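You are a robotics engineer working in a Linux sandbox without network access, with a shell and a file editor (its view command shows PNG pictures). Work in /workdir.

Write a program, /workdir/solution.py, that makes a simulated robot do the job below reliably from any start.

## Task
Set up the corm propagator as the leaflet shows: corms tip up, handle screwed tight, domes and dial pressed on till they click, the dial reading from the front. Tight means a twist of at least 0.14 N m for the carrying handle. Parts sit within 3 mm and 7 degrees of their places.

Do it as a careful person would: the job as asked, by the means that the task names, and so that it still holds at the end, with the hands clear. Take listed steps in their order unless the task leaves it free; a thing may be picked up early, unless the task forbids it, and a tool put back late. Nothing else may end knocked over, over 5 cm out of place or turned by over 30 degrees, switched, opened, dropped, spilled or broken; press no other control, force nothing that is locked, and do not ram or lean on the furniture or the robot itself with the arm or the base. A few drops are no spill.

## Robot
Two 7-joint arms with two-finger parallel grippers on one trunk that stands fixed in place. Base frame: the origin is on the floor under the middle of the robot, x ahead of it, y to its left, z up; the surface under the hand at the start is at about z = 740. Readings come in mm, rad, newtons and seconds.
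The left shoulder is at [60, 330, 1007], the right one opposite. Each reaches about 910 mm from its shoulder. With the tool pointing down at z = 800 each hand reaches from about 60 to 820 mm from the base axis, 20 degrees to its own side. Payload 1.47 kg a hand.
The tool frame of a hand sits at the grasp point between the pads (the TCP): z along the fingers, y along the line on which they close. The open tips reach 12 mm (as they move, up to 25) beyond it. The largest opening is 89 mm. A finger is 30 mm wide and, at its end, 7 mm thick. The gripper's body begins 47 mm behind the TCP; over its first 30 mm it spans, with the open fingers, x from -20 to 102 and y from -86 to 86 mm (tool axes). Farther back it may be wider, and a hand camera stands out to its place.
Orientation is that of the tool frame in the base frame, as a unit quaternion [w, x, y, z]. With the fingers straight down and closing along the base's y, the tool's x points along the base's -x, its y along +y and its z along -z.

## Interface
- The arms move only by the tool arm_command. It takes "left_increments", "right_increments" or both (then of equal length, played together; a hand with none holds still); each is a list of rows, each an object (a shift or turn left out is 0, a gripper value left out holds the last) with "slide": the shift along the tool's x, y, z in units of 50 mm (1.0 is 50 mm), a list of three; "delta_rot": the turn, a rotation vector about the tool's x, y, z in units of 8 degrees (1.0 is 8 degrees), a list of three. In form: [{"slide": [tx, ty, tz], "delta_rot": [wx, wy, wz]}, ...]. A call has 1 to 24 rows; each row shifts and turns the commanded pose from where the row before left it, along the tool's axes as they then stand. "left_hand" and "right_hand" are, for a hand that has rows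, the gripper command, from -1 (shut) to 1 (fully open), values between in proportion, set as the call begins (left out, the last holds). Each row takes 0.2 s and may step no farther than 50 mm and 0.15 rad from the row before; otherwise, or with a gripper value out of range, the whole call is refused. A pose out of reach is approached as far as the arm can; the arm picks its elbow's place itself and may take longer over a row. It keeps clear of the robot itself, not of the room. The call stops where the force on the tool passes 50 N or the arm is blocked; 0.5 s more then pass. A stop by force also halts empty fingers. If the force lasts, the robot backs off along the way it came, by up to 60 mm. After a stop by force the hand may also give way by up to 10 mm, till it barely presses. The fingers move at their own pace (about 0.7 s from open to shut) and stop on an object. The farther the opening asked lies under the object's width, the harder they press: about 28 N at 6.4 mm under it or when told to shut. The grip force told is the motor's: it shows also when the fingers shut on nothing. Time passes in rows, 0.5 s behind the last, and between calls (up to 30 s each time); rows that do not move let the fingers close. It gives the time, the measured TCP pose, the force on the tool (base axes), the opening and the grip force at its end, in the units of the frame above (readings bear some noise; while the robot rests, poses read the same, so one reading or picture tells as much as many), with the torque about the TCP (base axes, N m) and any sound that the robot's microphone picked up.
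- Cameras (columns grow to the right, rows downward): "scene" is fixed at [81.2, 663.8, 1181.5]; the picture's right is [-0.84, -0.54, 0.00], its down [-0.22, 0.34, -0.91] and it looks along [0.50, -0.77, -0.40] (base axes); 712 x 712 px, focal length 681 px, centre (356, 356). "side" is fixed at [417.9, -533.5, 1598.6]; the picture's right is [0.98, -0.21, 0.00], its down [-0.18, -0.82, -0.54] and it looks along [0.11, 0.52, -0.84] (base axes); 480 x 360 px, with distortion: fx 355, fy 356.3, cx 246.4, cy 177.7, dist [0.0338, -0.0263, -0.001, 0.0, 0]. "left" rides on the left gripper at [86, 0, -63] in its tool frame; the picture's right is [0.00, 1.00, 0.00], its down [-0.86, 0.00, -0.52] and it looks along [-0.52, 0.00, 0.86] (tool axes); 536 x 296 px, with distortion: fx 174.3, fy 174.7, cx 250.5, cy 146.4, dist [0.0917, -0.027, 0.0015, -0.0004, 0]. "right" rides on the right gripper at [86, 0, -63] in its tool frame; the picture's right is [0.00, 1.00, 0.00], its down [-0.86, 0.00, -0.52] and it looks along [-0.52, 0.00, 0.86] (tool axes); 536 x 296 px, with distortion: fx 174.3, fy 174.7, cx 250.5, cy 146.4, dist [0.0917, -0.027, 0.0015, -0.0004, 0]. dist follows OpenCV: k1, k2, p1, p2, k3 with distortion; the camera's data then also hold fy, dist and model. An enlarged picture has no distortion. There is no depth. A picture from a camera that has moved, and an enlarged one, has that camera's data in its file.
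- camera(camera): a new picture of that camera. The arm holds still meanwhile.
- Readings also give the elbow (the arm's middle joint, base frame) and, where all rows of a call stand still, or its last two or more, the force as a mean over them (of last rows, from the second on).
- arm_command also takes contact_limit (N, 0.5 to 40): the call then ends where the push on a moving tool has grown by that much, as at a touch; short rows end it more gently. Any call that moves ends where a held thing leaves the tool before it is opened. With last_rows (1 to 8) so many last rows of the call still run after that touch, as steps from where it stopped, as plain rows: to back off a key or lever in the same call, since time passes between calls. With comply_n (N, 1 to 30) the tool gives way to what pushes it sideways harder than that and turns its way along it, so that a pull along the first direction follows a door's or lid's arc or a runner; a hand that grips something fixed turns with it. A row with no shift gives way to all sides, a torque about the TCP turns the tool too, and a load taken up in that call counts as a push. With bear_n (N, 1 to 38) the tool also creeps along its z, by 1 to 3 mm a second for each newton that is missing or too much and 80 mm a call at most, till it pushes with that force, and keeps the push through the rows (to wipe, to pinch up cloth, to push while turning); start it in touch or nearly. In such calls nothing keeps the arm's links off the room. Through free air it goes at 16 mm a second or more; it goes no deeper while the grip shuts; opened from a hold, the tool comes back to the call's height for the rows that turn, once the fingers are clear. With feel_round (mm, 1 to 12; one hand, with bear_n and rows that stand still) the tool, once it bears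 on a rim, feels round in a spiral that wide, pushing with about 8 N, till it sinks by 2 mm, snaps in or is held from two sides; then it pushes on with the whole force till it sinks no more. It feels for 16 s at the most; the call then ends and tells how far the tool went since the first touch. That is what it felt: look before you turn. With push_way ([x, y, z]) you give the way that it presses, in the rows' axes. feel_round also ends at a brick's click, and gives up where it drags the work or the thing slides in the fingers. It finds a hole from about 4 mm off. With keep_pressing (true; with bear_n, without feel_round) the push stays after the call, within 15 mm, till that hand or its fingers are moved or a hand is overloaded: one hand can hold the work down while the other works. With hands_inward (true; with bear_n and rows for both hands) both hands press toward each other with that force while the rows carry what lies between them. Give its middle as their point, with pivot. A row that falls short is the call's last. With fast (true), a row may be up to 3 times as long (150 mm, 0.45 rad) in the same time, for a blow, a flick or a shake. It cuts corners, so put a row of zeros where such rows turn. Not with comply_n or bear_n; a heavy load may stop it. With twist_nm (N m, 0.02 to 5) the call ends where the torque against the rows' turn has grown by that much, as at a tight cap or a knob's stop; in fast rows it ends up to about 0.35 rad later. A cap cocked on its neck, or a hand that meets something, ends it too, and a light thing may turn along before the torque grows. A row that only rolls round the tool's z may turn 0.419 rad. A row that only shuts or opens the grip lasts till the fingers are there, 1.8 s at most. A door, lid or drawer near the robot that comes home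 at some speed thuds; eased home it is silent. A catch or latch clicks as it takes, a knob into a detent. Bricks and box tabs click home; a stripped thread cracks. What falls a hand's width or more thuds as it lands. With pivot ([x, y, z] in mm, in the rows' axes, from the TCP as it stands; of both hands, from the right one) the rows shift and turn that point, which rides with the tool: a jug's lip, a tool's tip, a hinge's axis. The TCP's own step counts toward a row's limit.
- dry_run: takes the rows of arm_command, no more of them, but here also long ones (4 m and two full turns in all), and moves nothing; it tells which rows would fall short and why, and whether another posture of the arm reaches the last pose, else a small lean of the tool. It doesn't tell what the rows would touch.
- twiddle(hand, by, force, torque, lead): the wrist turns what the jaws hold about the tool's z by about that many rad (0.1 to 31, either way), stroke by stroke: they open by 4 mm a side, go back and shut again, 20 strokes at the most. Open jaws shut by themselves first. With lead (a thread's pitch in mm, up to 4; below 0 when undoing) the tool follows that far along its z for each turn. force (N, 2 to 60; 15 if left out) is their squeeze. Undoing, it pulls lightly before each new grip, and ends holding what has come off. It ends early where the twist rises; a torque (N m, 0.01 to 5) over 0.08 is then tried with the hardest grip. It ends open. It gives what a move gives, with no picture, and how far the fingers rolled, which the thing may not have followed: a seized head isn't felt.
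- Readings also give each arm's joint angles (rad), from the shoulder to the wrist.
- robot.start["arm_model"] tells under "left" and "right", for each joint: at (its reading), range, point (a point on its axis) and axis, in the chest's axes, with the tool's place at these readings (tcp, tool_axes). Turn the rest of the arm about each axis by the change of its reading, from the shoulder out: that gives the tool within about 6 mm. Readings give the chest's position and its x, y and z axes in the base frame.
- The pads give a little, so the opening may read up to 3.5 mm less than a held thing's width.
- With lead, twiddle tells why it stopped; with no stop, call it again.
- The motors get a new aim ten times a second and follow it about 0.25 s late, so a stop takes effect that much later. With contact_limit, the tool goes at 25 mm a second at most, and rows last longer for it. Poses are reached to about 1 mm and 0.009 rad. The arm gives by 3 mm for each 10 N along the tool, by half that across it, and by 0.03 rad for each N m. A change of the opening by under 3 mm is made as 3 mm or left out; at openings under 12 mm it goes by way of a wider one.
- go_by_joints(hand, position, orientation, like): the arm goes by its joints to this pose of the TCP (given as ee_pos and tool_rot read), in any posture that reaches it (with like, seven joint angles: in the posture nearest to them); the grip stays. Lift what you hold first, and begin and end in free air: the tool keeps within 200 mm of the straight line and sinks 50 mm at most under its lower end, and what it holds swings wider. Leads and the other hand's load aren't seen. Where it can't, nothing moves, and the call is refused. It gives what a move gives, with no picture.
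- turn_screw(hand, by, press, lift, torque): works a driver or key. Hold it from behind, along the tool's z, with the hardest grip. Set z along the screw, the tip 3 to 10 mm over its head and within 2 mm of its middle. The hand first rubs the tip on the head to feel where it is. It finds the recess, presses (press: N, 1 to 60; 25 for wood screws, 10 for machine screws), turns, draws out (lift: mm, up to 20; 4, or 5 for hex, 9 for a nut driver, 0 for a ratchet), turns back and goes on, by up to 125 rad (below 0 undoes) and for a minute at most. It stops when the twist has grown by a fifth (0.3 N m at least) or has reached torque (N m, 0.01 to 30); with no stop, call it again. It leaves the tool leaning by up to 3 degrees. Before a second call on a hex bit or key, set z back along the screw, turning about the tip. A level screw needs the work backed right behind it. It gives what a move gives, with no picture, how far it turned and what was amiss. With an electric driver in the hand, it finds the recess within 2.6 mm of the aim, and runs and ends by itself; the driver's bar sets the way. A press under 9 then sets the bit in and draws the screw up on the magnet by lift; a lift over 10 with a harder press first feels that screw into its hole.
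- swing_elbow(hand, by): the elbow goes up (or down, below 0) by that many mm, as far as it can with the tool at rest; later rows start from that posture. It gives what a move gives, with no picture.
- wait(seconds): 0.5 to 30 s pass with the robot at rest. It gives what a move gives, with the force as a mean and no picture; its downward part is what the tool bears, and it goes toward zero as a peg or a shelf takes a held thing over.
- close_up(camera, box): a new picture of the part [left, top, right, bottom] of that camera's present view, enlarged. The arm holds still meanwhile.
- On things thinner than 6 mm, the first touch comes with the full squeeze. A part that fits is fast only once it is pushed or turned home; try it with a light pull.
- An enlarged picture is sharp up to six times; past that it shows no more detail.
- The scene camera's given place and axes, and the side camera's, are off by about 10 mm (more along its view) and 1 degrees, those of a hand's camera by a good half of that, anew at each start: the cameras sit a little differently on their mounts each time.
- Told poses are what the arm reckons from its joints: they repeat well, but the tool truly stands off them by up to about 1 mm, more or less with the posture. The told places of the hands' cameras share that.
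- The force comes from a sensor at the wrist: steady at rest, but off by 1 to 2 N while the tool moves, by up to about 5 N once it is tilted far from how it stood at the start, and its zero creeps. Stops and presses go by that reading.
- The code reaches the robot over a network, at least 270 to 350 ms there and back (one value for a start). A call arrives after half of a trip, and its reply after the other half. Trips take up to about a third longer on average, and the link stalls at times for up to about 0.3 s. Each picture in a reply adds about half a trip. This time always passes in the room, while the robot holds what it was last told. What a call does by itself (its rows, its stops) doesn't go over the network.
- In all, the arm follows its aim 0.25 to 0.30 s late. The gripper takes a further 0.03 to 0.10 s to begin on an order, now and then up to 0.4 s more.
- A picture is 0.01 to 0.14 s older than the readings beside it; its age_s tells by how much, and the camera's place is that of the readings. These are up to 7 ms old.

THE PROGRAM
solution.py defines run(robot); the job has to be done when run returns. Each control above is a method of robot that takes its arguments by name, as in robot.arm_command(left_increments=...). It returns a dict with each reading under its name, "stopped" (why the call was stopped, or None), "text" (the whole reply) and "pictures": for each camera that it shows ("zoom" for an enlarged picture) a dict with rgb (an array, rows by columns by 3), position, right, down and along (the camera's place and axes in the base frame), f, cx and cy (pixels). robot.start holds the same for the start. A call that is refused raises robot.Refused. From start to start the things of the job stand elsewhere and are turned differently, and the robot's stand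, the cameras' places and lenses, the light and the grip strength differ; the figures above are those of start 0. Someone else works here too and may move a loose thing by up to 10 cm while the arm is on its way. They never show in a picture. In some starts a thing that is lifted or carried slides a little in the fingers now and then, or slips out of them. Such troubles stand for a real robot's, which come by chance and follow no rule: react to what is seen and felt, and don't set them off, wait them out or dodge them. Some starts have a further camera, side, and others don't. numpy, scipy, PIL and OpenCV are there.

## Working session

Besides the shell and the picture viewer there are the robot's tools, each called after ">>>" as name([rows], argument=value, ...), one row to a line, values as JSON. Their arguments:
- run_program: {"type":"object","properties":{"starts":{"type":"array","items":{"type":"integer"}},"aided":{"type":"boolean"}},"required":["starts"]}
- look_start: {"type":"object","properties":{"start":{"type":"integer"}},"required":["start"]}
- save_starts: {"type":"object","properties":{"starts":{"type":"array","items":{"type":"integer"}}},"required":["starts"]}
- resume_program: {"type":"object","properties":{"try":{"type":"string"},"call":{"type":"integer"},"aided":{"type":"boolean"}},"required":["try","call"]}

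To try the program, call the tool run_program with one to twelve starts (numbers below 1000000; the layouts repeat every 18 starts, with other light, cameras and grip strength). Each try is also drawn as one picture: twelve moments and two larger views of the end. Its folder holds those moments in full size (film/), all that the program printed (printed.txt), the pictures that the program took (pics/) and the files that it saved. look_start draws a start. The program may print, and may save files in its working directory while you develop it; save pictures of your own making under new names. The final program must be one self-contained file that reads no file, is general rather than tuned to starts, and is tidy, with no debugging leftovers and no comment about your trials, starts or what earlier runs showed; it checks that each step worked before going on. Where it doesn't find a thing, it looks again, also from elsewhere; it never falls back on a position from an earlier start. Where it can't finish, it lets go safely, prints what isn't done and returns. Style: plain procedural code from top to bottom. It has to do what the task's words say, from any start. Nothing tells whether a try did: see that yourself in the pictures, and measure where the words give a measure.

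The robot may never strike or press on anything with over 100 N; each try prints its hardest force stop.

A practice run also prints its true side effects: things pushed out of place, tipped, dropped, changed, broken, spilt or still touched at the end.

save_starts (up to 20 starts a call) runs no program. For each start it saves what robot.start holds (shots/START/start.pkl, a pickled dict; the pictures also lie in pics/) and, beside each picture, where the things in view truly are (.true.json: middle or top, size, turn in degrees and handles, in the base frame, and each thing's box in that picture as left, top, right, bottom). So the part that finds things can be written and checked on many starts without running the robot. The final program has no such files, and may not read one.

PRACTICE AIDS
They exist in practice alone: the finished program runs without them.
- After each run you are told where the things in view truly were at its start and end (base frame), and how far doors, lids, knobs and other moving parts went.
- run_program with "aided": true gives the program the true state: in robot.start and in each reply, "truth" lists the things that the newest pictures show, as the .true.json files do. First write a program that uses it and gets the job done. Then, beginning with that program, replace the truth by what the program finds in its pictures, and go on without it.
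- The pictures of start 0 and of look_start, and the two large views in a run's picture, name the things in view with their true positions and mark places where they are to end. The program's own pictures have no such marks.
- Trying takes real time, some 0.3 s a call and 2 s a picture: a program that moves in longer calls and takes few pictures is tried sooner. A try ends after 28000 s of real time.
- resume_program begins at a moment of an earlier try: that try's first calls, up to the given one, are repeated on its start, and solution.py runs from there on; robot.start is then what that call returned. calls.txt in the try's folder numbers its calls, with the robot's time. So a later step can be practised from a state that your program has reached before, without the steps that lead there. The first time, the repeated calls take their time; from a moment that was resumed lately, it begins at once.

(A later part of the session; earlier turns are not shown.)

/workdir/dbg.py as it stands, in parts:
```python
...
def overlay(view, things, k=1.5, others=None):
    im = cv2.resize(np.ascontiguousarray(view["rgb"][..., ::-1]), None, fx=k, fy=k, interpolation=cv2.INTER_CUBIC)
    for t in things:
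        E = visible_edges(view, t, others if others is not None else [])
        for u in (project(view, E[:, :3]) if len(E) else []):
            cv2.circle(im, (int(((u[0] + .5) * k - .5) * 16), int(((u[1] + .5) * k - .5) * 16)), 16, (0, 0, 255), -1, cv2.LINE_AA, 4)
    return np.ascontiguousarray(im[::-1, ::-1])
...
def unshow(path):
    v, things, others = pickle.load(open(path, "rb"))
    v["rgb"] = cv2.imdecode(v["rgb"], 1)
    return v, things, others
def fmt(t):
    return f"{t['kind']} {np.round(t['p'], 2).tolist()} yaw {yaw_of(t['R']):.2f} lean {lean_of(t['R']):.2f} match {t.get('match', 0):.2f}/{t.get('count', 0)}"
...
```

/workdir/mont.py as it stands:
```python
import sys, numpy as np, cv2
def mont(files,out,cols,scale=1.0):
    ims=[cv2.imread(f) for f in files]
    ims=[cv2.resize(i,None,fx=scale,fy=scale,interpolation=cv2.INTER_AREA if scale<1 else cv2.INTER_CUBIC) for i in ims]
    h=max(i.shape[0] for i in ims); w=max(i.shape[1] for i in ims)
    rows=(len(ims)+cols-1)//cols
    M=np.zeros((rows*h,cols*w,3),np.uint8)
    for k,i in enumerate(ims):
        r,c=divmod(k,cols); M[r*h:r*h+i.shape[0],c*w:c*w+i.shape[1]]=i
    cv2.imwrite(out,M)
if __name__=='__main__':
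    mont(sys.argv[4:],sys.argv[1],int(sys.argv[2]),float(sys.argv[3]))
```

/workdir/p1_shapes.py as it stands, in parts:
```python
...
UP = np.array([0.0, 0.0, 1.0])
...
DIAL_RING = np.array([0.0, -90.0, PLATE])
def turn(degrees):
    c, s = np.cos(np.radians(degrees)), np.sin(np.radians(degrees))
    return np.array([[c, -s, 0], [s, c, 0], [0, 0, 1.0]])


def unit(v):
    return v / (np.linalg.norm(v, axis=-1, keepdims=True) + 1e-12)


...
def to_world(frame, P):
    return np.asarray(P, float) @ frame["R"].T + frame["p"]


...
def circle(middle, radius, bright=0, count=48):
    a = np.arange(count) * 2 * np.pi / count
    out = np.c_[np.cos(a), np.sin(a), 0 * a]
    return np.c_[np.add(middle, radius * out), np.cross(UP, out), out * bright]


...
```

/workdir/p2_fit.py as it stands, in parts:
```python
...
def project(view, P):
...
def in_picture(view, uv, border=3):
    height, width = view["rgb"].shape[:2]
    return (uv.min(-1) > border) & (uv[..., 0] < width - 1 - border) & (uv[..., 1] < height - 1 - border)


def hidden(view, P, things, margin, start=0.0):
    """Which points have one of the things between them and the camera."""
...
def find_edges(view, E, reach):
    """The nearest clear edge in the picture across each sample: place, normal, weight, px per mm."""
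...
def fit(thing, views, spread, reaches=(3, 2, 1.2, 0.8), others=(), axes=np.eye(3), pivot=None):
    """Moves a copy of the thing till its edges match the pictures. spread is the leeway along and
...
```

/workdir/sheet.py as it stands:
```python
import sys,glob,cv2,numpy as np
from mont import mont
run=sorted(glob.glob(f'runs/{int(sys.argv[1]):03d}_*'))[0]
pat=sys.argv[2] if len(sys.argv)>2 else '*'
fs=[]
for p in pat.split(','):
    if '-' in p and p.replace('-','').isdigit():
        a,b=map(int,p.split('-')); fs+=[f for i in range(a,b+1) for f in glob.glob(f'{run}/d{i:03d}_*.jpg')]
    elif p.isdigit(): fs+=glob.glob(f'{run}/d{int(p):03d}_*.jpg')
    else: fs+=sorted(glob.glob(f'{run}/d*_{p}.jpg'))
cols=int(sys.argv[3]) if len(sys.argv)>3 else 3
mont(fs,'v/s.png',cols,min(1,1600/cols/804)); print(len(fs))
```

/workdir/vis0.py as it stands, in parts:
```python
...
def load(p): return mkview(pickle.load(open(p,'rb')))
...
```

>>> resume_program(try="015_start0", call=93)

```text
start 0: the program ran to its end; ended at 442 s after 96 calls; force stops 0; side effects: none; picture: runs/017_start0/film.png
truly, at the start (base frame, mm): propagator base middle [578.0, -25.0, 756.0], turned 28.0 degrees; green cup middle [578.0, 317.0, 762.0], turned -90.0 degrees; dark corm middle [487.0, 350.0, 761.0], turned -90.0 degrees; black corm label middle [460.0, -235.0, 769.0], turned -90.0 degrees; green cup middle [578.0, 227.0, 762.0], turned -90.0 degrees; pale corm middle [486.0, 298.0, 761.0], turned -90.0 degrees; white corm label middle [503.0, -235.0, 769.0], turned -90.0 degrees; green cup middle [661.0, 316.0, 762.0], turned -90.0 degrees; dark corm middle [486.0, 194.0, 761.0], turned -90.0 degrees; black corm label middle [460.0, -300.0, 769.0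], turned -90.0 degrees; green cup middle [684.0, 238.0, 762.0], turned -108.0 degrees; pale corm middle [486.0, 246.0, 761.0], turned -90.0 degrees; white corm label middle [503.0, -300.0, 769.0], turned -90.0 degrees; clear dome middle [577.0, -265.0, 770.0], turned -90.0 degrees; clear dome middle [577.0, -355.0, 770.0], turned -90.0 degrees; clear dome middle [675.0, -248.0, 770.0], turned -169.0 degrees
truly, at the end (base frame, mm): propagator base middle [486.0, -12.0, 756.0], turned -88.0 degrees; green cup middle [578.0, 317.0, 762.0], turned -90.0 degrees; dark corm middle [487.0, 350.0, 761.0], turned -90.0 degrees; black corm label middle [460.0, -235.0, 769.0], turned -90.0 degrees; green cup middle [578.0, 227.0, 762.0], turned -90.0 degrees; pale corm middle [486.0, 298.0, 761.0], turned -90.0 degrees; white corm label middle [503.0, -235.0, 769.0], turned -90.0 degrees; green cup middle [661.0, 316.0, 762.0], turned -90.0 degrees; dark corm middle [486.0, 194.0, 761.0], turned -90.0 degrees; black corm label middle [460.0, -300.0, 769.0], turned -90.0 degrees; green cup middle [684.0, 238.0, 762.0], turned -108.0 degrees; pale corm middle [486.0, 246.0, 761.0], turned -90.0 degrees; white corm label middle [503.0, -300.0, 769.0], turned -90.0 degrees; clear dome middle [577.0, -265.0, 770.0], turned -90.0 degrees; clear dome middle [590.0, -390.0, 770.0], turned -91.0 degrees; clear dome middle [675.0, -248.0, 770.0], turned -169.0 degrees
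.894  []
    355.6 [413.2, -235.6, 846.2] e [-0.2, -0.0, -2.9] yaw 0.0 F [0.6, 0.1, -0.2] T [0.0, 0.04, 0.0] gap 88.8 0.1 j3,7 2.791 -1.745  []
    359.8 [459.2, -234.0, 859.1] e [0.0, 0.4, -2.7] yaw -70.0 F [-0.3, 0.2, 0.2] T [-0.04, -0.07, -0.01] gap 88.8 0.0 j3,7 2.388 -1.663  []
    362.9 [446.1, -198.4, 850.3] e [0.2, -0.3, -2.5] yaw -70.0 F [-1.3, 0.6, 0.5] T [-0.05, -0.17, 0.06] gap 88.8 0.0 j3,7 2.512 -1.025  []
    367.2 [459.9, -233.9, 859.5] e [-0.3, 0.1, -2.3] yaw -140.0 F [-0.1, 0.4, 0.2] T [-0.06, -0.03, 0.0] gap 88.8 0.1 j3,7 2.264 -0.436  []
    371.4 [461.1, -234.7, 859.0] e [0.1, 0.4, -2.8] yaw -220.0 F [0.0, 0.1, 0.2] T [-0.02, -0.02, 0.0] gap 88.8 0.0 j3,7 2.196 0.962  []
    385.8 [439.9, -10.5, 899.5] e [-0.1, 0.5, -0.5] yaw 0.0 F [-0.4, 0.0, 0.4] T [-0.01, -0.04, -0.01] gap 88.8 0.2 j3,7 -0.056 -2.417  []
left [ 90.92  -1.79 -65.28] [ 5.06 -1.75 -0.84] base [502.15, -11.4, 739.36] yaw -88.19 lean 0.00 match 0.97/317
    388.2 [439.6, -10.8, 960.0] e [-0.4, 0.2, 0.0] yaw 0.0 F [-0.5, 0.1, 0.5] T [-0.02, -0.05, 0.01] gap 88.8 0.0 j3,7 -0.045 -2.412  []
    391.3 [581.5, 228.2, 846.3] e [-0.6, -0.3, 0.3] yaw 20.0 F [-0.2, -0.1, 0.9] T [0.0, -0.03, 0.0] gap 88.8 0.0 j3,7 -0.295 -2.695  []
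    394.3 [542.7, 214.1, 836.8] e [-0.8, -0.3, -0.6] yaw 20.0 F [-0.2, -0.4, 0.9] T [0.02, 0.05, 0.04] gap 88.8 0.0 j3,7 -0.672 -1.682  []
    398.6 [578.0, 230.7, 846.0] e [-0.0, -0.7, -0.0] yaw 90.0 F [-0.5, 0.0, 0.7] T [-0.01, -0.06, 0.0] gap 88.8 0.0 j3,7 -0.492 -1.539  []
    402.7 [573.3, 228.0, 846.0] e [-0.6, -0.5, -0.0] yaw 160.0 F [-0.5, 0.0, 1.0] T [-0.01, -0.06, 0.0] gap 88.8 0.0 j3,7 -0.73 -0.407  []
    406.8 [575.1, 223.6, 845.6] e [-0.1, -0.1, -0.4] yaw 230.0 F [-0.6, -0.1, 0.6] T [0.02, -0.07, 0.01] gap 88.8 0.0 j3,7 -0.934 0.714  []
    417.5 [498.9, 250.9, 823.1] e [-0.7, -0.3, -0.7] yaw 20.0 F [-0.3, -0.1, 0.8] T [0.01, -0.02, -0.01] gap 88.8 0.1 j3,7 -0.408 -2.693  []
    420.7 [467.6, 239.3, 821.9] e [-0.2, -0.3, -0.7] yaw 20.0 F [-0.3, -0.6, 0.6] T [0.05, 0.02, 0.05] gap 88.8 0.0 j3,7 -0.473 -1.347  []
    425.1 [485.9, 260.5, 823.2] e [0.1, -0.1, -0.6] yaw 90.0 F [-0.7, -0.2, 0.8] T [0.03, -0.09, 0.0] gap 88.8 0.0 j3,7 -0.546 -1.489  []
    429.1 [471.9, 250.3, 823.2] e [-0.3, -0.5, -0.6] yaw 160.0 F [0.1, 0.5, 1.2] T [-0.08, 0.06, 0.01] gap 88.8 0.0 j3,7 -0.592 -0.218  []
    433.2 [476.6, 234.6, 823.6] e [-0.2, -0.1, -0.2] yaw 230.0 F [-0.1, -0.1, 0.7] T [0.0, 0.01, 0.0] gap 88.8 0.0 j3,7 -0.627 1.018  []
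CHECKPOINT both 441.3
```

```bash
cd /workdir && head -32 runs/017_start0/printed.txt | cut -c1-220; python3 sheet.py 17 1-28 4
```

```text
    247.4 [455.5, -12.7, 929.2] e [-0.1, -0.8, -0.0] yaw 0.0 F [-0.1, 0.3, 0.3] T [-0.05, -0.02, -0.01] gap 88.8 0.2 j3,7 0.538 -2.395  []
    250.5 [325.3, -12.9, 912.6] e [0.3, -0.9, 0.1] yaw 0.0 F [0.6, -0.2, -0.1] T [0.04, 0.05, 0.02] gap 88.8 0.1 j3,7 0.761 -1.822  []
    254.8 [486.1, 31.6, 929.3] e [0.3, -0.8, 0.1] yaw -70.0 F [-0.1, 0.2, 0.1] T [-0.04, -0.03, 0.0] gap 88.8 0.0 j3,7 0.696 -1.03  []
    257.9 [445.9, 141.7, 928.5] e [0.1, -0.3, 1.1] yaw -70.0 F [-1.3, 0.8, 0.7] T [-0.07, -0.16, 0.05] gap 88.8 0.1 j3,7 0.52 -0.724  []
    262.2 [537.6, 19.0, 929.8] e [-0.2, -0.2, 0.6] yaw -140.0 F [0.0, 0.3, 0.2] T [-0.05, -0.01, -0.01] gap 88.8 0.1 j3,7 0.443 0.063  []
    266.4 [538.6, -41.1, 929.1] e [0.0, -0.2, -0.1] yaw -220.0 F [0.1, 0.4, 0.3] T [-0.06, 0.01, -0.01] gap 88.8 0.0 j3,7 0.216 1.288  []
    276.8 [380.9, -15.4, 908.3] e [-0.1, -0.5, -1.1] yaw 0.0 F [-0.1, 0.2, 0.1] T [-0.03, -0.02, 0.0] gap 88.8 0.1 j3,7 0.913 -2.368  []
    279.9 [260.9, -15.5, 903.0] e [-0.3, -0.6, -0.8] yaw 0.0 F [0.7, 0.0, -0.1] T [0.02, 0.07, 0.01] gap 88.8 0.0 j3,7 1.096 -2.098  []
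    284.2 [401.1, 14.6, 909.1] e [0.0, -0.5, -0.3] yaw -70.0 F [-0.3, -0.1, 0.2] T [0.01, -0.06, -0.01] gap 88.8 0.0 j3,7 1.789 -1.477  []
    287.2 [364.5, 115.9, 916.6] e [0.1, 0.1, 0.1] yaw -70.0 F [-1.5, 0.7, 0.4] T [-0.08, -0.19, 0.07] gap 88.8 0.1 j3,7 1.998 -1.176  []
    293.1 [485.8, -13.1, 931.7] e [-0.4, -1.2, -0.9] yaw 0.0 F [0.0, 0.4, 0.3] T [-0.07, 0.0, 0.0] gap 88.8 0.0 j3,7 2.1 -2.779  []
    296.3 [429.3, -12.8, 907.6] e [-0.3, -0.9, -1.2] yaw 0.0 F [0.6, 0.0, 0.2] T [0.01, 0.07, 0.0] gap 88.8 0.1 j3,7 1.388 -2.101  []
    300.6 [495.6, 2.9, 931.7] e [-0.7, -0.7, -0.9] yaw -70.0 F [-0.3, 0.2, 0.0] T [-0.05, -0.05, -0.01] gap 88.8 0.1 j3,7 2.042 -1.618  []
    303.6 [479.7, 48.6, 913.6] e [-0.1, -0.3, -1.2] yaw -70.0 F [-1.2, 0.7, 0.7] T [-0.06, -0.14, 0.05] gap 88.8 0.1 j3,7 2.035 -1.36  []
    307.9 [513.9, -1.2, 931.6] e [-0.4, -0.7, -1.0] yaw -140.0 F [-0.1, 0.2, 0.2] T [-0.03, -0.03, -0.01] gap 88.8 0.1 j3,7 1.847 -0.543  []
    312.2 [514.7, -21.6, 932.2] e [-0.4, -0.4, -0.4] yaw -220.0 F [0.2, 0.4, 0.2] T [-0.07, 0.01, 0.0] gap 88.8 0.0 j3,7 1.648 0.712  []
    323.1 [576.0, -265.2, 859.4] e [-0.2, 0.4, -2.4] yaw 0.0 F [0.0, 0.3, 0.0] T [-0.04, -0.01, 0.0] gap 88.8 0.0 j3,7 3.012 -3.068  []
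    326.2 [530.5, -264.7, 846.2] e [0.1, 0.9, -2.9] yaw 0.0 F [0.6, 0.2, -0.4] T [-0.02, 0.03, -0.01] gap 88.8 0.1 j3,7 2.452 -2.414  []
    330.5 [576.4, -264.3, 859.5] e [0.2, 0.1, -2.3] yaw -70.0 F [-0.2, 0.3, 0.2] T [-0.05, -0.04, 0.0] gap 88.8 0.0 j3,7 2.553 -1.972  []
    333.6 [562.6, -228.1, 850.6] e [-0.3, -0.0, -2.2] yaw -70.0 F [-1.1, 0.7, 0.7] T [-0.05, -0.14, 0.04] gap 88.8 0.1 j3,7 2.412 -1.407  []
    337.9 [576.9, -264.1, 859.4] e [-0.3, -0.1, -2.4] yaw -140.0 F [-0.1, 0.4, 0.3] T [-0.06, -0.03, 0.0] gap 88.8 0.0 j3,7 2.36 -0.831  []
    342.2 [578.0, -265.0, 859.4] e [-0.0, 0.1, -2.4] yaw -220.0 F [0.3, 0.2, 0.1] T [-0.04, 0.03, 0.0] gap 88.8 0.0 j3,7 2.1 0.426  []
    352.4 [459.0, -235.5, 859.2] e [-0.2, 0.1, -2.6] yaw 0.0 F [0.3, 0.4, 0.2] T [-0.06, 0.03, 0.0] gap 88.8 0.0 j3,7 2.48 -2.894  []
    355.6 [413.2, -235.6, 846.2] e [-0.2, -0.0, -2.9] yaw 0.0 F [0.6, 0.1, -0.2] T [0.0, 0.04, 0.0] gap 88.8 0.1 j3,7 2.791 -1.745  []
    359.8 [459.2, -234.0, 859.1] e [0.0, 0.4, -2.7] yaw -70.0 F [-0.3, 0.2, 0.2] T [-0.04, -0.07, -0.01] gap 88.8 0.0 j3,7 2.388 -1.663  []
    362.9 [446.1, -198.4, 850.3] e [0.2, -0.3, -2.5] yaw -70.0 F [-1.3, 0.6, 0.5] T [-0.05, -0.17, 0.06] gap 88.8 0.0 j3,7 2.512 -1.025  []
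    367.2 [459.9, -233.9, 859.5] e [-0.3, 0.1, -2.3] yaw -140.0 F [-0.1, 0.4, 0.2] T [-0.06, -0.03, 0.0] gap 88.8 0.1 j3,7 2.264 -0.436  []
    371.4 [461.1, -234.7, 859.0] e [0.1, 0.4, -2.8] yaw -220.0 F [0.0, 0.1, 0.2] T [-0.02, -0.02, 0.0] gap 88.8 0.0 j3,7 2.196 0.962  []
    385.8 [439.9, -10.5, 899.5] e [-0.1, 0.5, -0.5] yaw 0.0 F [-0.4, 0.0, 0.4] T [-0.01, -0.04, -0.01] gap 88.8 0.2 j3,7 -0.056 -2.417  []
left [ 90.92  -1.79 -65.28] [ 5.06 -1.75 -0.84] base [502.15, -11.4, 739.36] yaw -88.19 lean 0.00 match 0.97/317
    388.2 [439.6, -10.8, 960.0] e [-0.4, 0.2, 0.0] yaw 0.0 F [-0.5, 0.1, 0.5] T [-0.02, -0.05, 0.01] gap 88.8 0.0 j3,7 -0.045 -2.412  []
    391.3 [581.5, 228.2, 846.3] e [-0.6, -0.3, 0.3] yaw 20.0 F [-0.2, -0.1, 0.9] T [0.0, -0.03, 0.0] gap 88.8 0.0 j3,7 -0.295 -2.695  []
28
```

View /workdir/v/s.png

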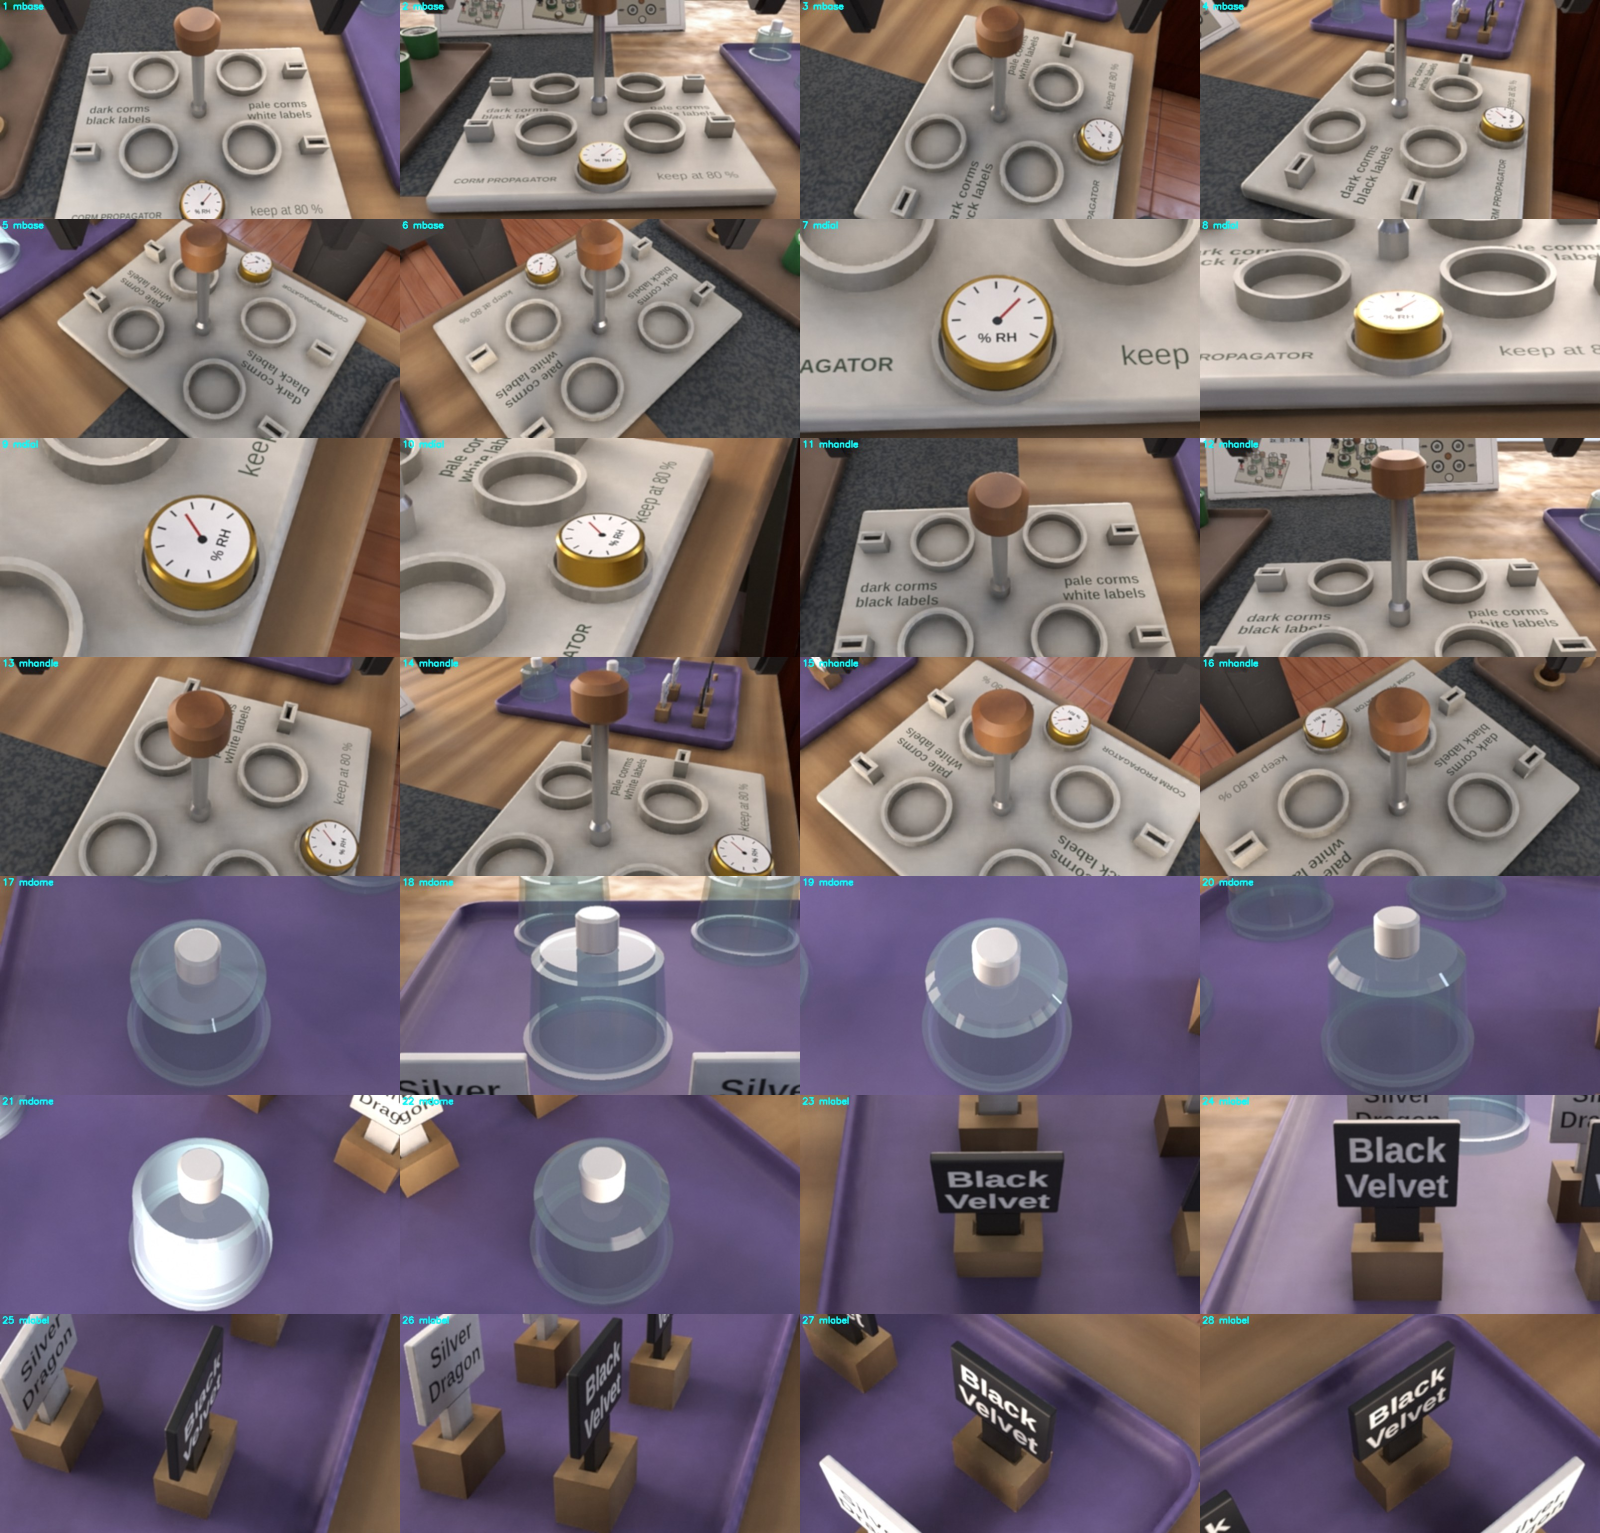

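```bash
cd /workdir && cat > dev.py <<'EOF'
import glob,sys,pickle
exec(open('/workdir/p1_shapes.py').read()+open('/workdir/p2_fit.py').read()+open('/workdir/dbg.py').read())
from mont import mont
def views(run,tag): return [unshow(f)[0] for f in sorted(glob.glob(f'/workdir/runs/{run:03d}_*/d*_{tag}.pkl'))]
def T(kind,x,y,z=744,yaw=0): return {"kind":kind,"p":np.array([x,y,z],float),"R":turn(yaw)}
def tile(ims,cols,out='/workdir/v/s.png',scale=None):
    h,w=ims[0].shape[:2]; scale=scale or min(1,1600/cols/w)
    ims=[cv2.resize(i,(int(w*scale),int(h*scale)),interpolation=cv2.INTER_AREA) for i in ims]
    while len(ims)%cols: ims.append(ims[0]*0)
    cv2.imwrite(out,np.vstack([np.hstack(ims[i:i+cols]) for i in range(0,len(ims),cols)]))
def rims(t,vs,circles,reach=1.0,others=(),self_hide=True):
    """fit (z,r) of circles + xy + per-view shift"""
    from scipy.optimize import least_squares
    C=np.array([c[:2] for c in circles],float); xy=t["p"][:2].copy(); sh=np.zeros((len(vs),3))
    for rch in (reach,reach,0.7,0.5):
        obs=[]
        for vi,v in enumerate(vs):
            for ci,c in enumerate(circles):
                o=np.r_[xy,t["p"][2]]+sh[vi]
                E=circle(o+C[ci,0]*UP,C[ci,1],c[2],90)
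                a=np.arange(90)*2*np.pi/90
                toward=unit((v["p"]-o)[:2])@np.array([np.cos(a),np.sin(a)])
                k=in_picture(v,project(v,E[:,:3]))&~hidden(v,E[:,:3],v["hands"]+list(others),0.5)
                if c[3]=='near': k&=toward>0.15
                if c[3]=='far': k&=toward<-0.15
                if not k.any(): continue
                f,n,w,s=find_edges(v,E[k],rch); obs.append((vi,ci,a[k],f,n,w,s))
        def res(x):
            c=x[:C.size].reshape(-1,2); q=x[C.size:C.size+2]; s3=x[C.size+2:].reshape(-1,3); out=[s3.ravel()/0.3*0.6]
            for vi,ci,a,f,n,w,s in obs:
                P=np.r_[q,t["p"][2]]+s3[vi]+np.c_[c[ci,1]*np.cos(a),c[ci,1]*np.sin(a),c[ci,0]+0*a]
                out.append(((project(vs[vi],P)-f)*n).sum(1)/s*np.sqrt(w))
            return np.concatenate(out)
        r=least_squares(res,np.r_[C.ravel(),xy,sh.ravel()],loss='cauchy',f_scale=0.15); x=r.x
        C=x[:C.size].reshape(-1,2); xy=x[C.size:C.size+2]; sh=x[C.size+2:].reshape(-1,3)
    print(t["kind"],xy.round(2),'shifts',sh.round(2).tolist())
    for ci,c in enumerate(circles): print('   ',c,'->',C[ci].round(2),'w %.2f'%np.mean(np.concatenate([o[5] for o in obs if o[1]==ci])))
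    ims=[]
    for vi,v in enumerate(vs):
        k=2;im=cv2.resize(np.ascontiguousarray(v["rgb"][...,::-1]),None,fx=k,fy=k,interpolation=cv2.INTER_CUBIC)
        for o in obs:
            if o[0]!=vi: continue
            a=o[2][::2];c=C[o[1]]
            for u in project(v,np.r_[xy,t["p"][2]]+sh[vi]+np.c_[c[1]*np.cos(a),c[1]*np.sin(a),c[0]+0*a]):
                cv2.circle(im,(int(((u[0]+.5)*k-.5)*16),int(((u[1]+.5)*k-.5)*16)),14,(0,0,255),-1,cv2.LINE_AA,4)
        ims.append(im[::-1,::-1][:,240:-240])
    return ims
EOF
cat > /tmp/a.py <<'EOF'
exec(open('/workdir/dev.py').read())
b=T("base",502,-11,740,-88.2); hd=T("handle",502,-11,756); dl=T("dial",*to_world(b,DIAL_RING))
for v in views(17,'mbase'): print(fmt(fit(b,[v],(3,3,3,.3,.3,1),others=[hd,dl])))
b=fit(b,views(17,'mbase'),(3,3,3,0,0,1),others=[hd,dl]); print(fmt(b))
dl=T("dial",*to_world(b,DIAL_RING)); print(dl["p"])
ims=rims(dl,views(17,'mdial'),[(17.5,15,-1,'all'),(16,17,0,'all'),(6,20.5,0,'near'),(0,20.5,0,'near')],1.5)
d=fit(T("dome",577,-265),views(17,'mdome'),(3,3,0,0,0,0)); print(fmt(d))
ims+=rims(d,views(17,'mdome'),[(0,27,0,'near'),(5,27,0,'all'),(36,22,0,'all'),(40,18,0,'all'),(40.1,6.5,-1,'near'),(51,6.5,-1,'far')],1.2)[:5]
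tile(ims,3)
EOF
PYTHONPATH=. python3 /tmp/a.py; python3 -c "
import pickle;s=pickle.load(open('shots/0/start.pkl','rb'));print([j['range'] for j in s['arm_model']['left']['joints']] if 'joints' in s['arm_model']['left'] else s['arm_model']['left'])"
```

```text
{'at': [0.69412, -0.24382, -0.23841, 2.00678, -0.05812, 1.372, -2.66634], 'range': [[-3.05433, 3.05433], [-2.02458, 2.05949], [-3.05433, 3.05433], [-0.05236, 3.15905], [-3.05433, 3.05433], [-1.65806, 3.10669], [-3.05433, 3.05433]], 'point': [[60.0, 330.0, 0.0], [60.0, 330.0, 0.0], [5.6, 375.2, 284.3], [51.6, 353.1, 296.7], [366.0, 196.9, 305.0], [366.0, 196.9, 305.0], [433.7, 162.1, 208.0]], 'axis': [[0.0, 0.0, -1.0], [0.6397, 0.7686, 0.0], [0.1855, -0.1544, -0.9704], [0.4455, 0.8935, -0.057], [-0.8723, 0.4475, 0.1972], [0.4565, 0.8897, 0.0], [-0.0003, 0.0002, 1.0]], 'slides': [False, False, False, False, False, False, False], 'tcp': [433.7, 162.1, 58.2], 'tool_axes': [[-1.0, -0.0012, -0.0003], [-0.0012, 1.0, -0.0002], [0.0003, -0.0002, -1.0]]}Traceback (most recent call last):
  File "/tmp/a.py", line 1, in <module>
    exec(open('/workdir/dev.py').read())
    ~~~~^^^^^^^^^^^^^^^^^^^^^^^^^^^^^^^^
  File "<string>", line 2, in <module>
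  File "<string>", line 2, in <module>
ModuleNotFoundError: No module named 'cv2'
```

View /workdir/v/s.png

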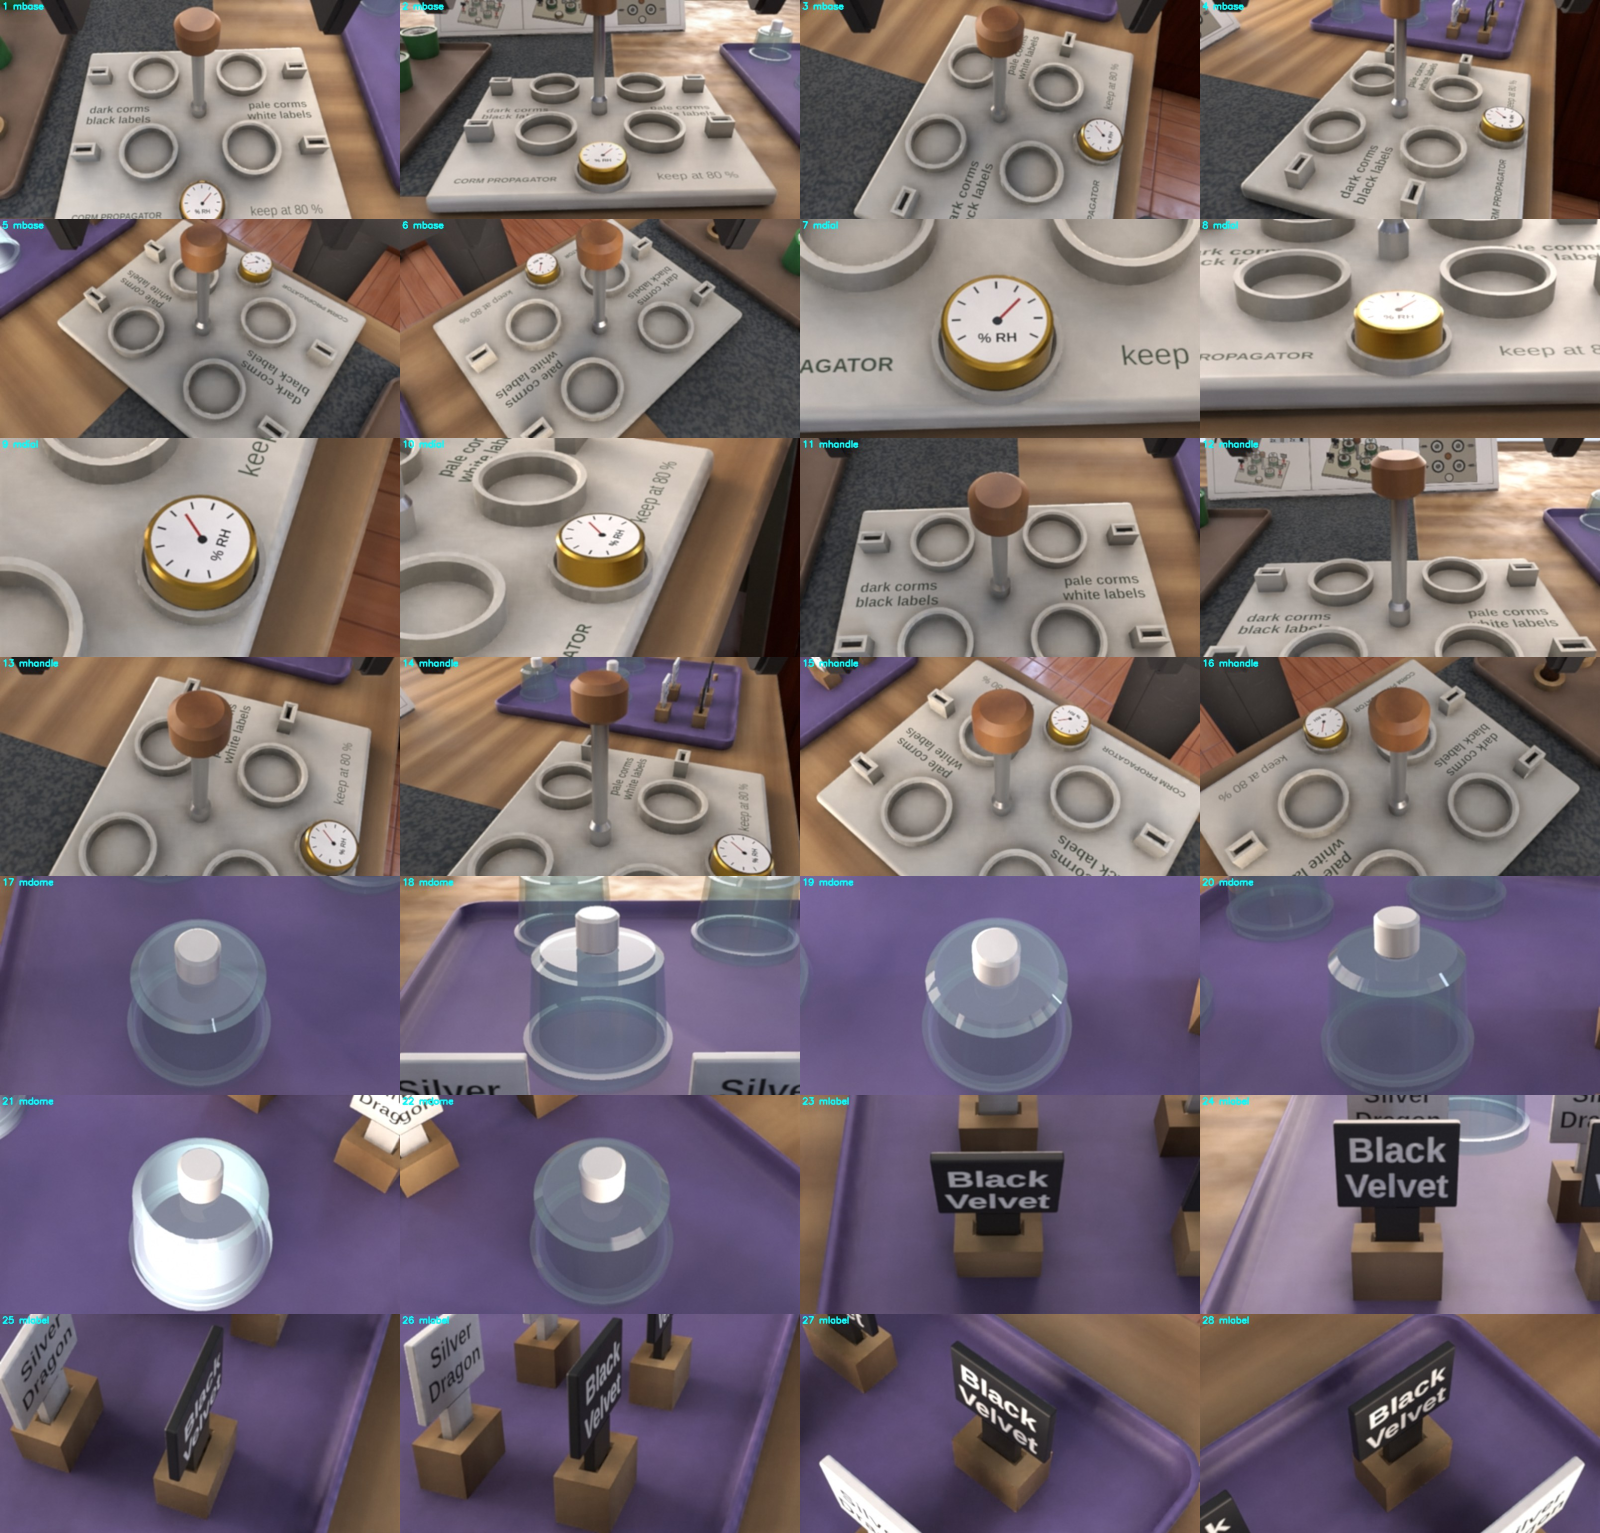

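```bash
cd /workdir && sed -i '1i import sys; sys.path.insert(0,"/workdir")' dev.py && python3 /tmp/a.py
```

```text
base [501.96, -10.68, 740.18] yaw -88.14 lean 0.08 match 0.94/574
base [502.08, -10.88, 740.27] yaw -88.10 lean 0.10 match 0.92/574
base [501.19, -9.9, 739.93] yaw -88.20 lean 0.24 match 0.92/492
base [501.03, -9.68, 739.35] yaw -88.26 lean 0.30 match 0.93/555
base [501.96, -9.55, 740.14] yaw -88.09 lean 0.22 match 0.94/535
base [502.87, -9.79, 739.97] yaw -88.13 lean 0.42 match 0.94/530
base [501.95, -10.13, 739.63] yaw -88.02 lean 0.00 match 0.76/3262
[412.00426983 -13.23482369 755.62957631]
dial [411.39 -13.5 ] shifts [[0.06, -0.0, 0.29], [-1.53, -0.29, 1.32], [0.0, 0.12, -0.02], [-0.09, -0.01, -1.89]]
    (17.5, 15, -1, 'all') -> [18.42 14.79] w 1.00
    (16, 17, 0, 'all') -> [17.12 16.89] w 0.98
    (6, 20.5, 0, 'near') -> [ 7.08 20.4 ] w 0.94
    (0, 20.5, 0, 'near') -> [ 1.09 20.41] w 0.95
dome [577.63, -264.51, 744.0] yaw 0.00 lean 0.00 match 0.66/1367
dome [ 577.44 -264.55] shifts [[-0.44, -0.01, -0.05], [-0.0, 0.23, 0.12], [0.01, -0.01, -0.02], [-0.05, -0.0, -0.31], [0.19, -0.03, 0.26], [0.54, 0.02, 0.02]]
    (0, 27, 0, 'near') -> [-0.76 26.81] w 0.63
    (5, 27, 0, 'all') -> [ 5.39 26.78] w 0.79
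    (36, 22, 0, 'all') -> [36.28 21.97] w 0.94
    (40, 18, 0, 'all') -> [39.38 18.93] w 0.84
    (40.1, 6.5, -1, 'near') -> [40.43  7.08] w 0.88
    (51, 6.5, -1, 'far') -> [51.06  6.59] w 0.87
```

View /workdir/v/s.png

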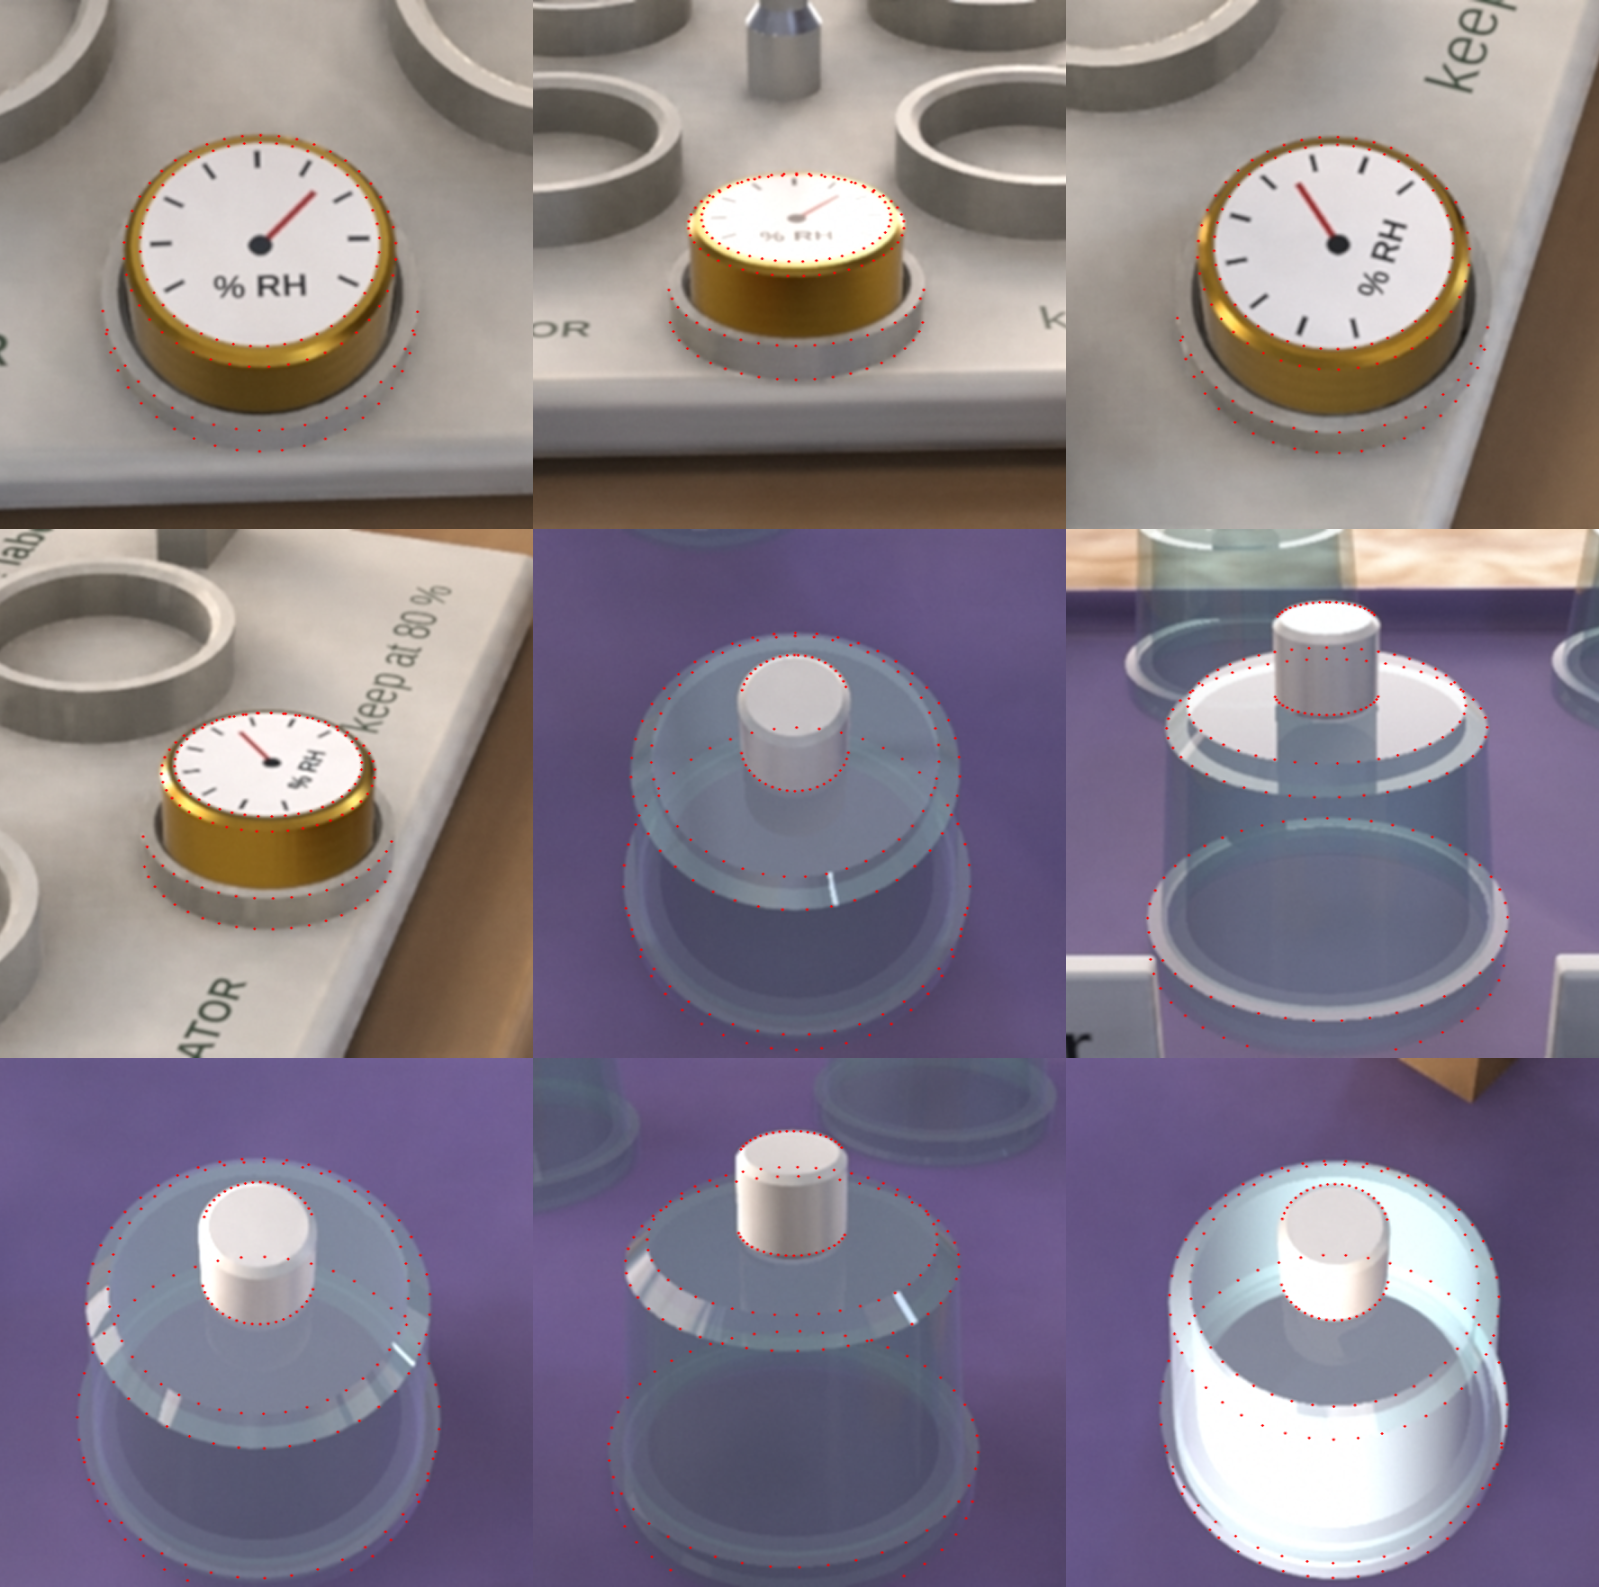

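```bash
cd /workdir && cat > /tmp/a.py <<'EOF'
exec(open('/workdir/dev.py').read())
hd=fit(T("handle",502,-10.5,756.1),views(17,'mhandle'),(3,3,0,0,0,0)); print(fmt(hd))
ims=rims(hd,views(17,'mhandle'),[(0,7.5,0,'near'),(13,7.5,0,'near'),(96,15,0,'near'),(111,15,0,'all'),(115,11,0,'all')],1.5)[:4]
c=fit(T("cup",578,227,743.4),views(17,'mcup'),(3,3,0,0,0,0)); print(fmt(c))
ims+=rims(c,views(17,'mcup'),[(0,19.5,0,'near'),(36,23.5,0,'all'),(36,21,-1,'near'),(33.5,20.5,-1,'far'),(30.5,8.6,1,'all')],1.0)[:2]
c=fit(T("corm",486,246,743.4),views(17,'mcorm'),(3,3,0,0,0,0)); print(fmt(c))
ims+=rims(c,views(17,'mcorm'),[(0,15,0,'near'),(8,15,0,'near'),(8,9,1,'near'),(27,3,0,'near')],1.0)[:3]
tile(ims,3)
ims=[]
l=T("label",460,-235,744,-90)
for v in views(17,'mlabel'):
    t=fit(l,[v],(3,3,.3,0,0,3)); print(fmt(t)); ims.append(overlay(v,[t],2)[:,240:-240])
for v in views(17,'mcorm')[:3]:
    t=fit(c,[v],(3,3,.3,0,0,0)); print(fmt(t)); ims.append(overlay(v,[t],2)[:,240:-240])
print(fmt(fit(l,views(17,'mlabel'),(3,3,3,2,2,3))))
tile(ims,3,'/workdir/v/s2.png')
EOF
python3 /tmp/a.py
```

```text
handle [501.72, -11.03, 756.1] yaw 0.00 lean 0.00 match 0.75/1266
handle [501.99 -10.9 ] shifts [[-0.59, -0.36, 0.73], [1.13, 0.05, 0.46], [-0.51, -0.16, -0.01], [-0.01, -0.96, -0.97], [-0.02, 0.02, -0.05], [0.07, -0.01, 0.16]]
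    (0, 7.5, 0, 'near') -> [-1.44  7.67] w 0.96
    (13, 7.5, 0, 'near') -> [12.63  7.49] w 0.86
    (96, 15, 0, 'near') -> [96.26 14.78] w 0.93
    (111, 15, 0, 'all') -> [110.45  14.92] w 0.89
    (115, 11, 0, 'all') -> [114.65  11.  ] w 0.95
cup [578.32, 227.07, 743.4] yaw 0.00 lean 0.00 match 0.79/939
cup [578.28 226.93] shifts [[0.05, 0.07, 0.02], [-0.07, -0.04, -0.02], [0.05, 0.03, -0.03], [-0.05, -0.03, 0.03], [0.0, -0.01, 0.01]]
    (0, 19.5, 0, 'near') -> [ 1.73 19.67] w 0.93
    (36, 23.5, 0, 'all') -> [36.75 23.43] w 0.99
    (36, 21, -1, 'near') -> [34.83 19.84] w 0.91
    (33.5, 20.5, -1, 'far') -> [34.76 19.87] w 1.00
    (30.5, 8.6, 1, 'all') -> [31.74  8.89] w 0.96
corm [486.41, 246.3, 743.4] yaw 0.00 lean 0.00 match 0.79/320
corm [486.21 246.16] shifts [[0.02, -0.09, -0.01], [-0.04, 0.16, -0.2], [0.27, 0.01, 0.01], [0.02, 0.06, -0.0], [-0.02, -0.08, 0.04]]
    (0, 15, 0, 'near') -> [ 0.86 14.93] w 0.85
    (8, 15, 0, 'near') -> [ 8.85 14.94] w 0.94
    (8, 9, 1, 'near') -> [8.86 9.7 ] w 1.00
    (27, 3, 0, 'near') -> [27.82  2.94] w 1.00
label [460.35, -234.51, 743.88] yaw -89.82 lean 0.00 match 0.79/130
label [459.09, -234.34, 743.59] yaw -90.14 lean 0.00 match 0.73/136
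label [460.28, -234.3, 743.93] yaw -89.20 lean 0.00 match 0.75/123
label [459.86, -233.73, 743.95] yaw -89.10 lean 0.00 match 0.63/121
label [460.44, -234.21, 743.91] yaw -91.70 lean 0.00 match 0.73/125
label [460.98, -234.63, 743.92] yaw -89.08 lean 0.00 match 0.77/125
corm [486.81, 246.31, 743.38] yaw 0.00 lean 0.00 match 0.89/64
corm [487.34, 246.77, 743.39] yaw 0.00 lean 0.00 match 0.79/62
corm [486.44, 247.0, 743.38] yaw 0.00 lean 0.00 match 0.92/65
label [460.33, -234.39, 743.07] yaw -89.35 lean 0.03 match 0.74/764
```

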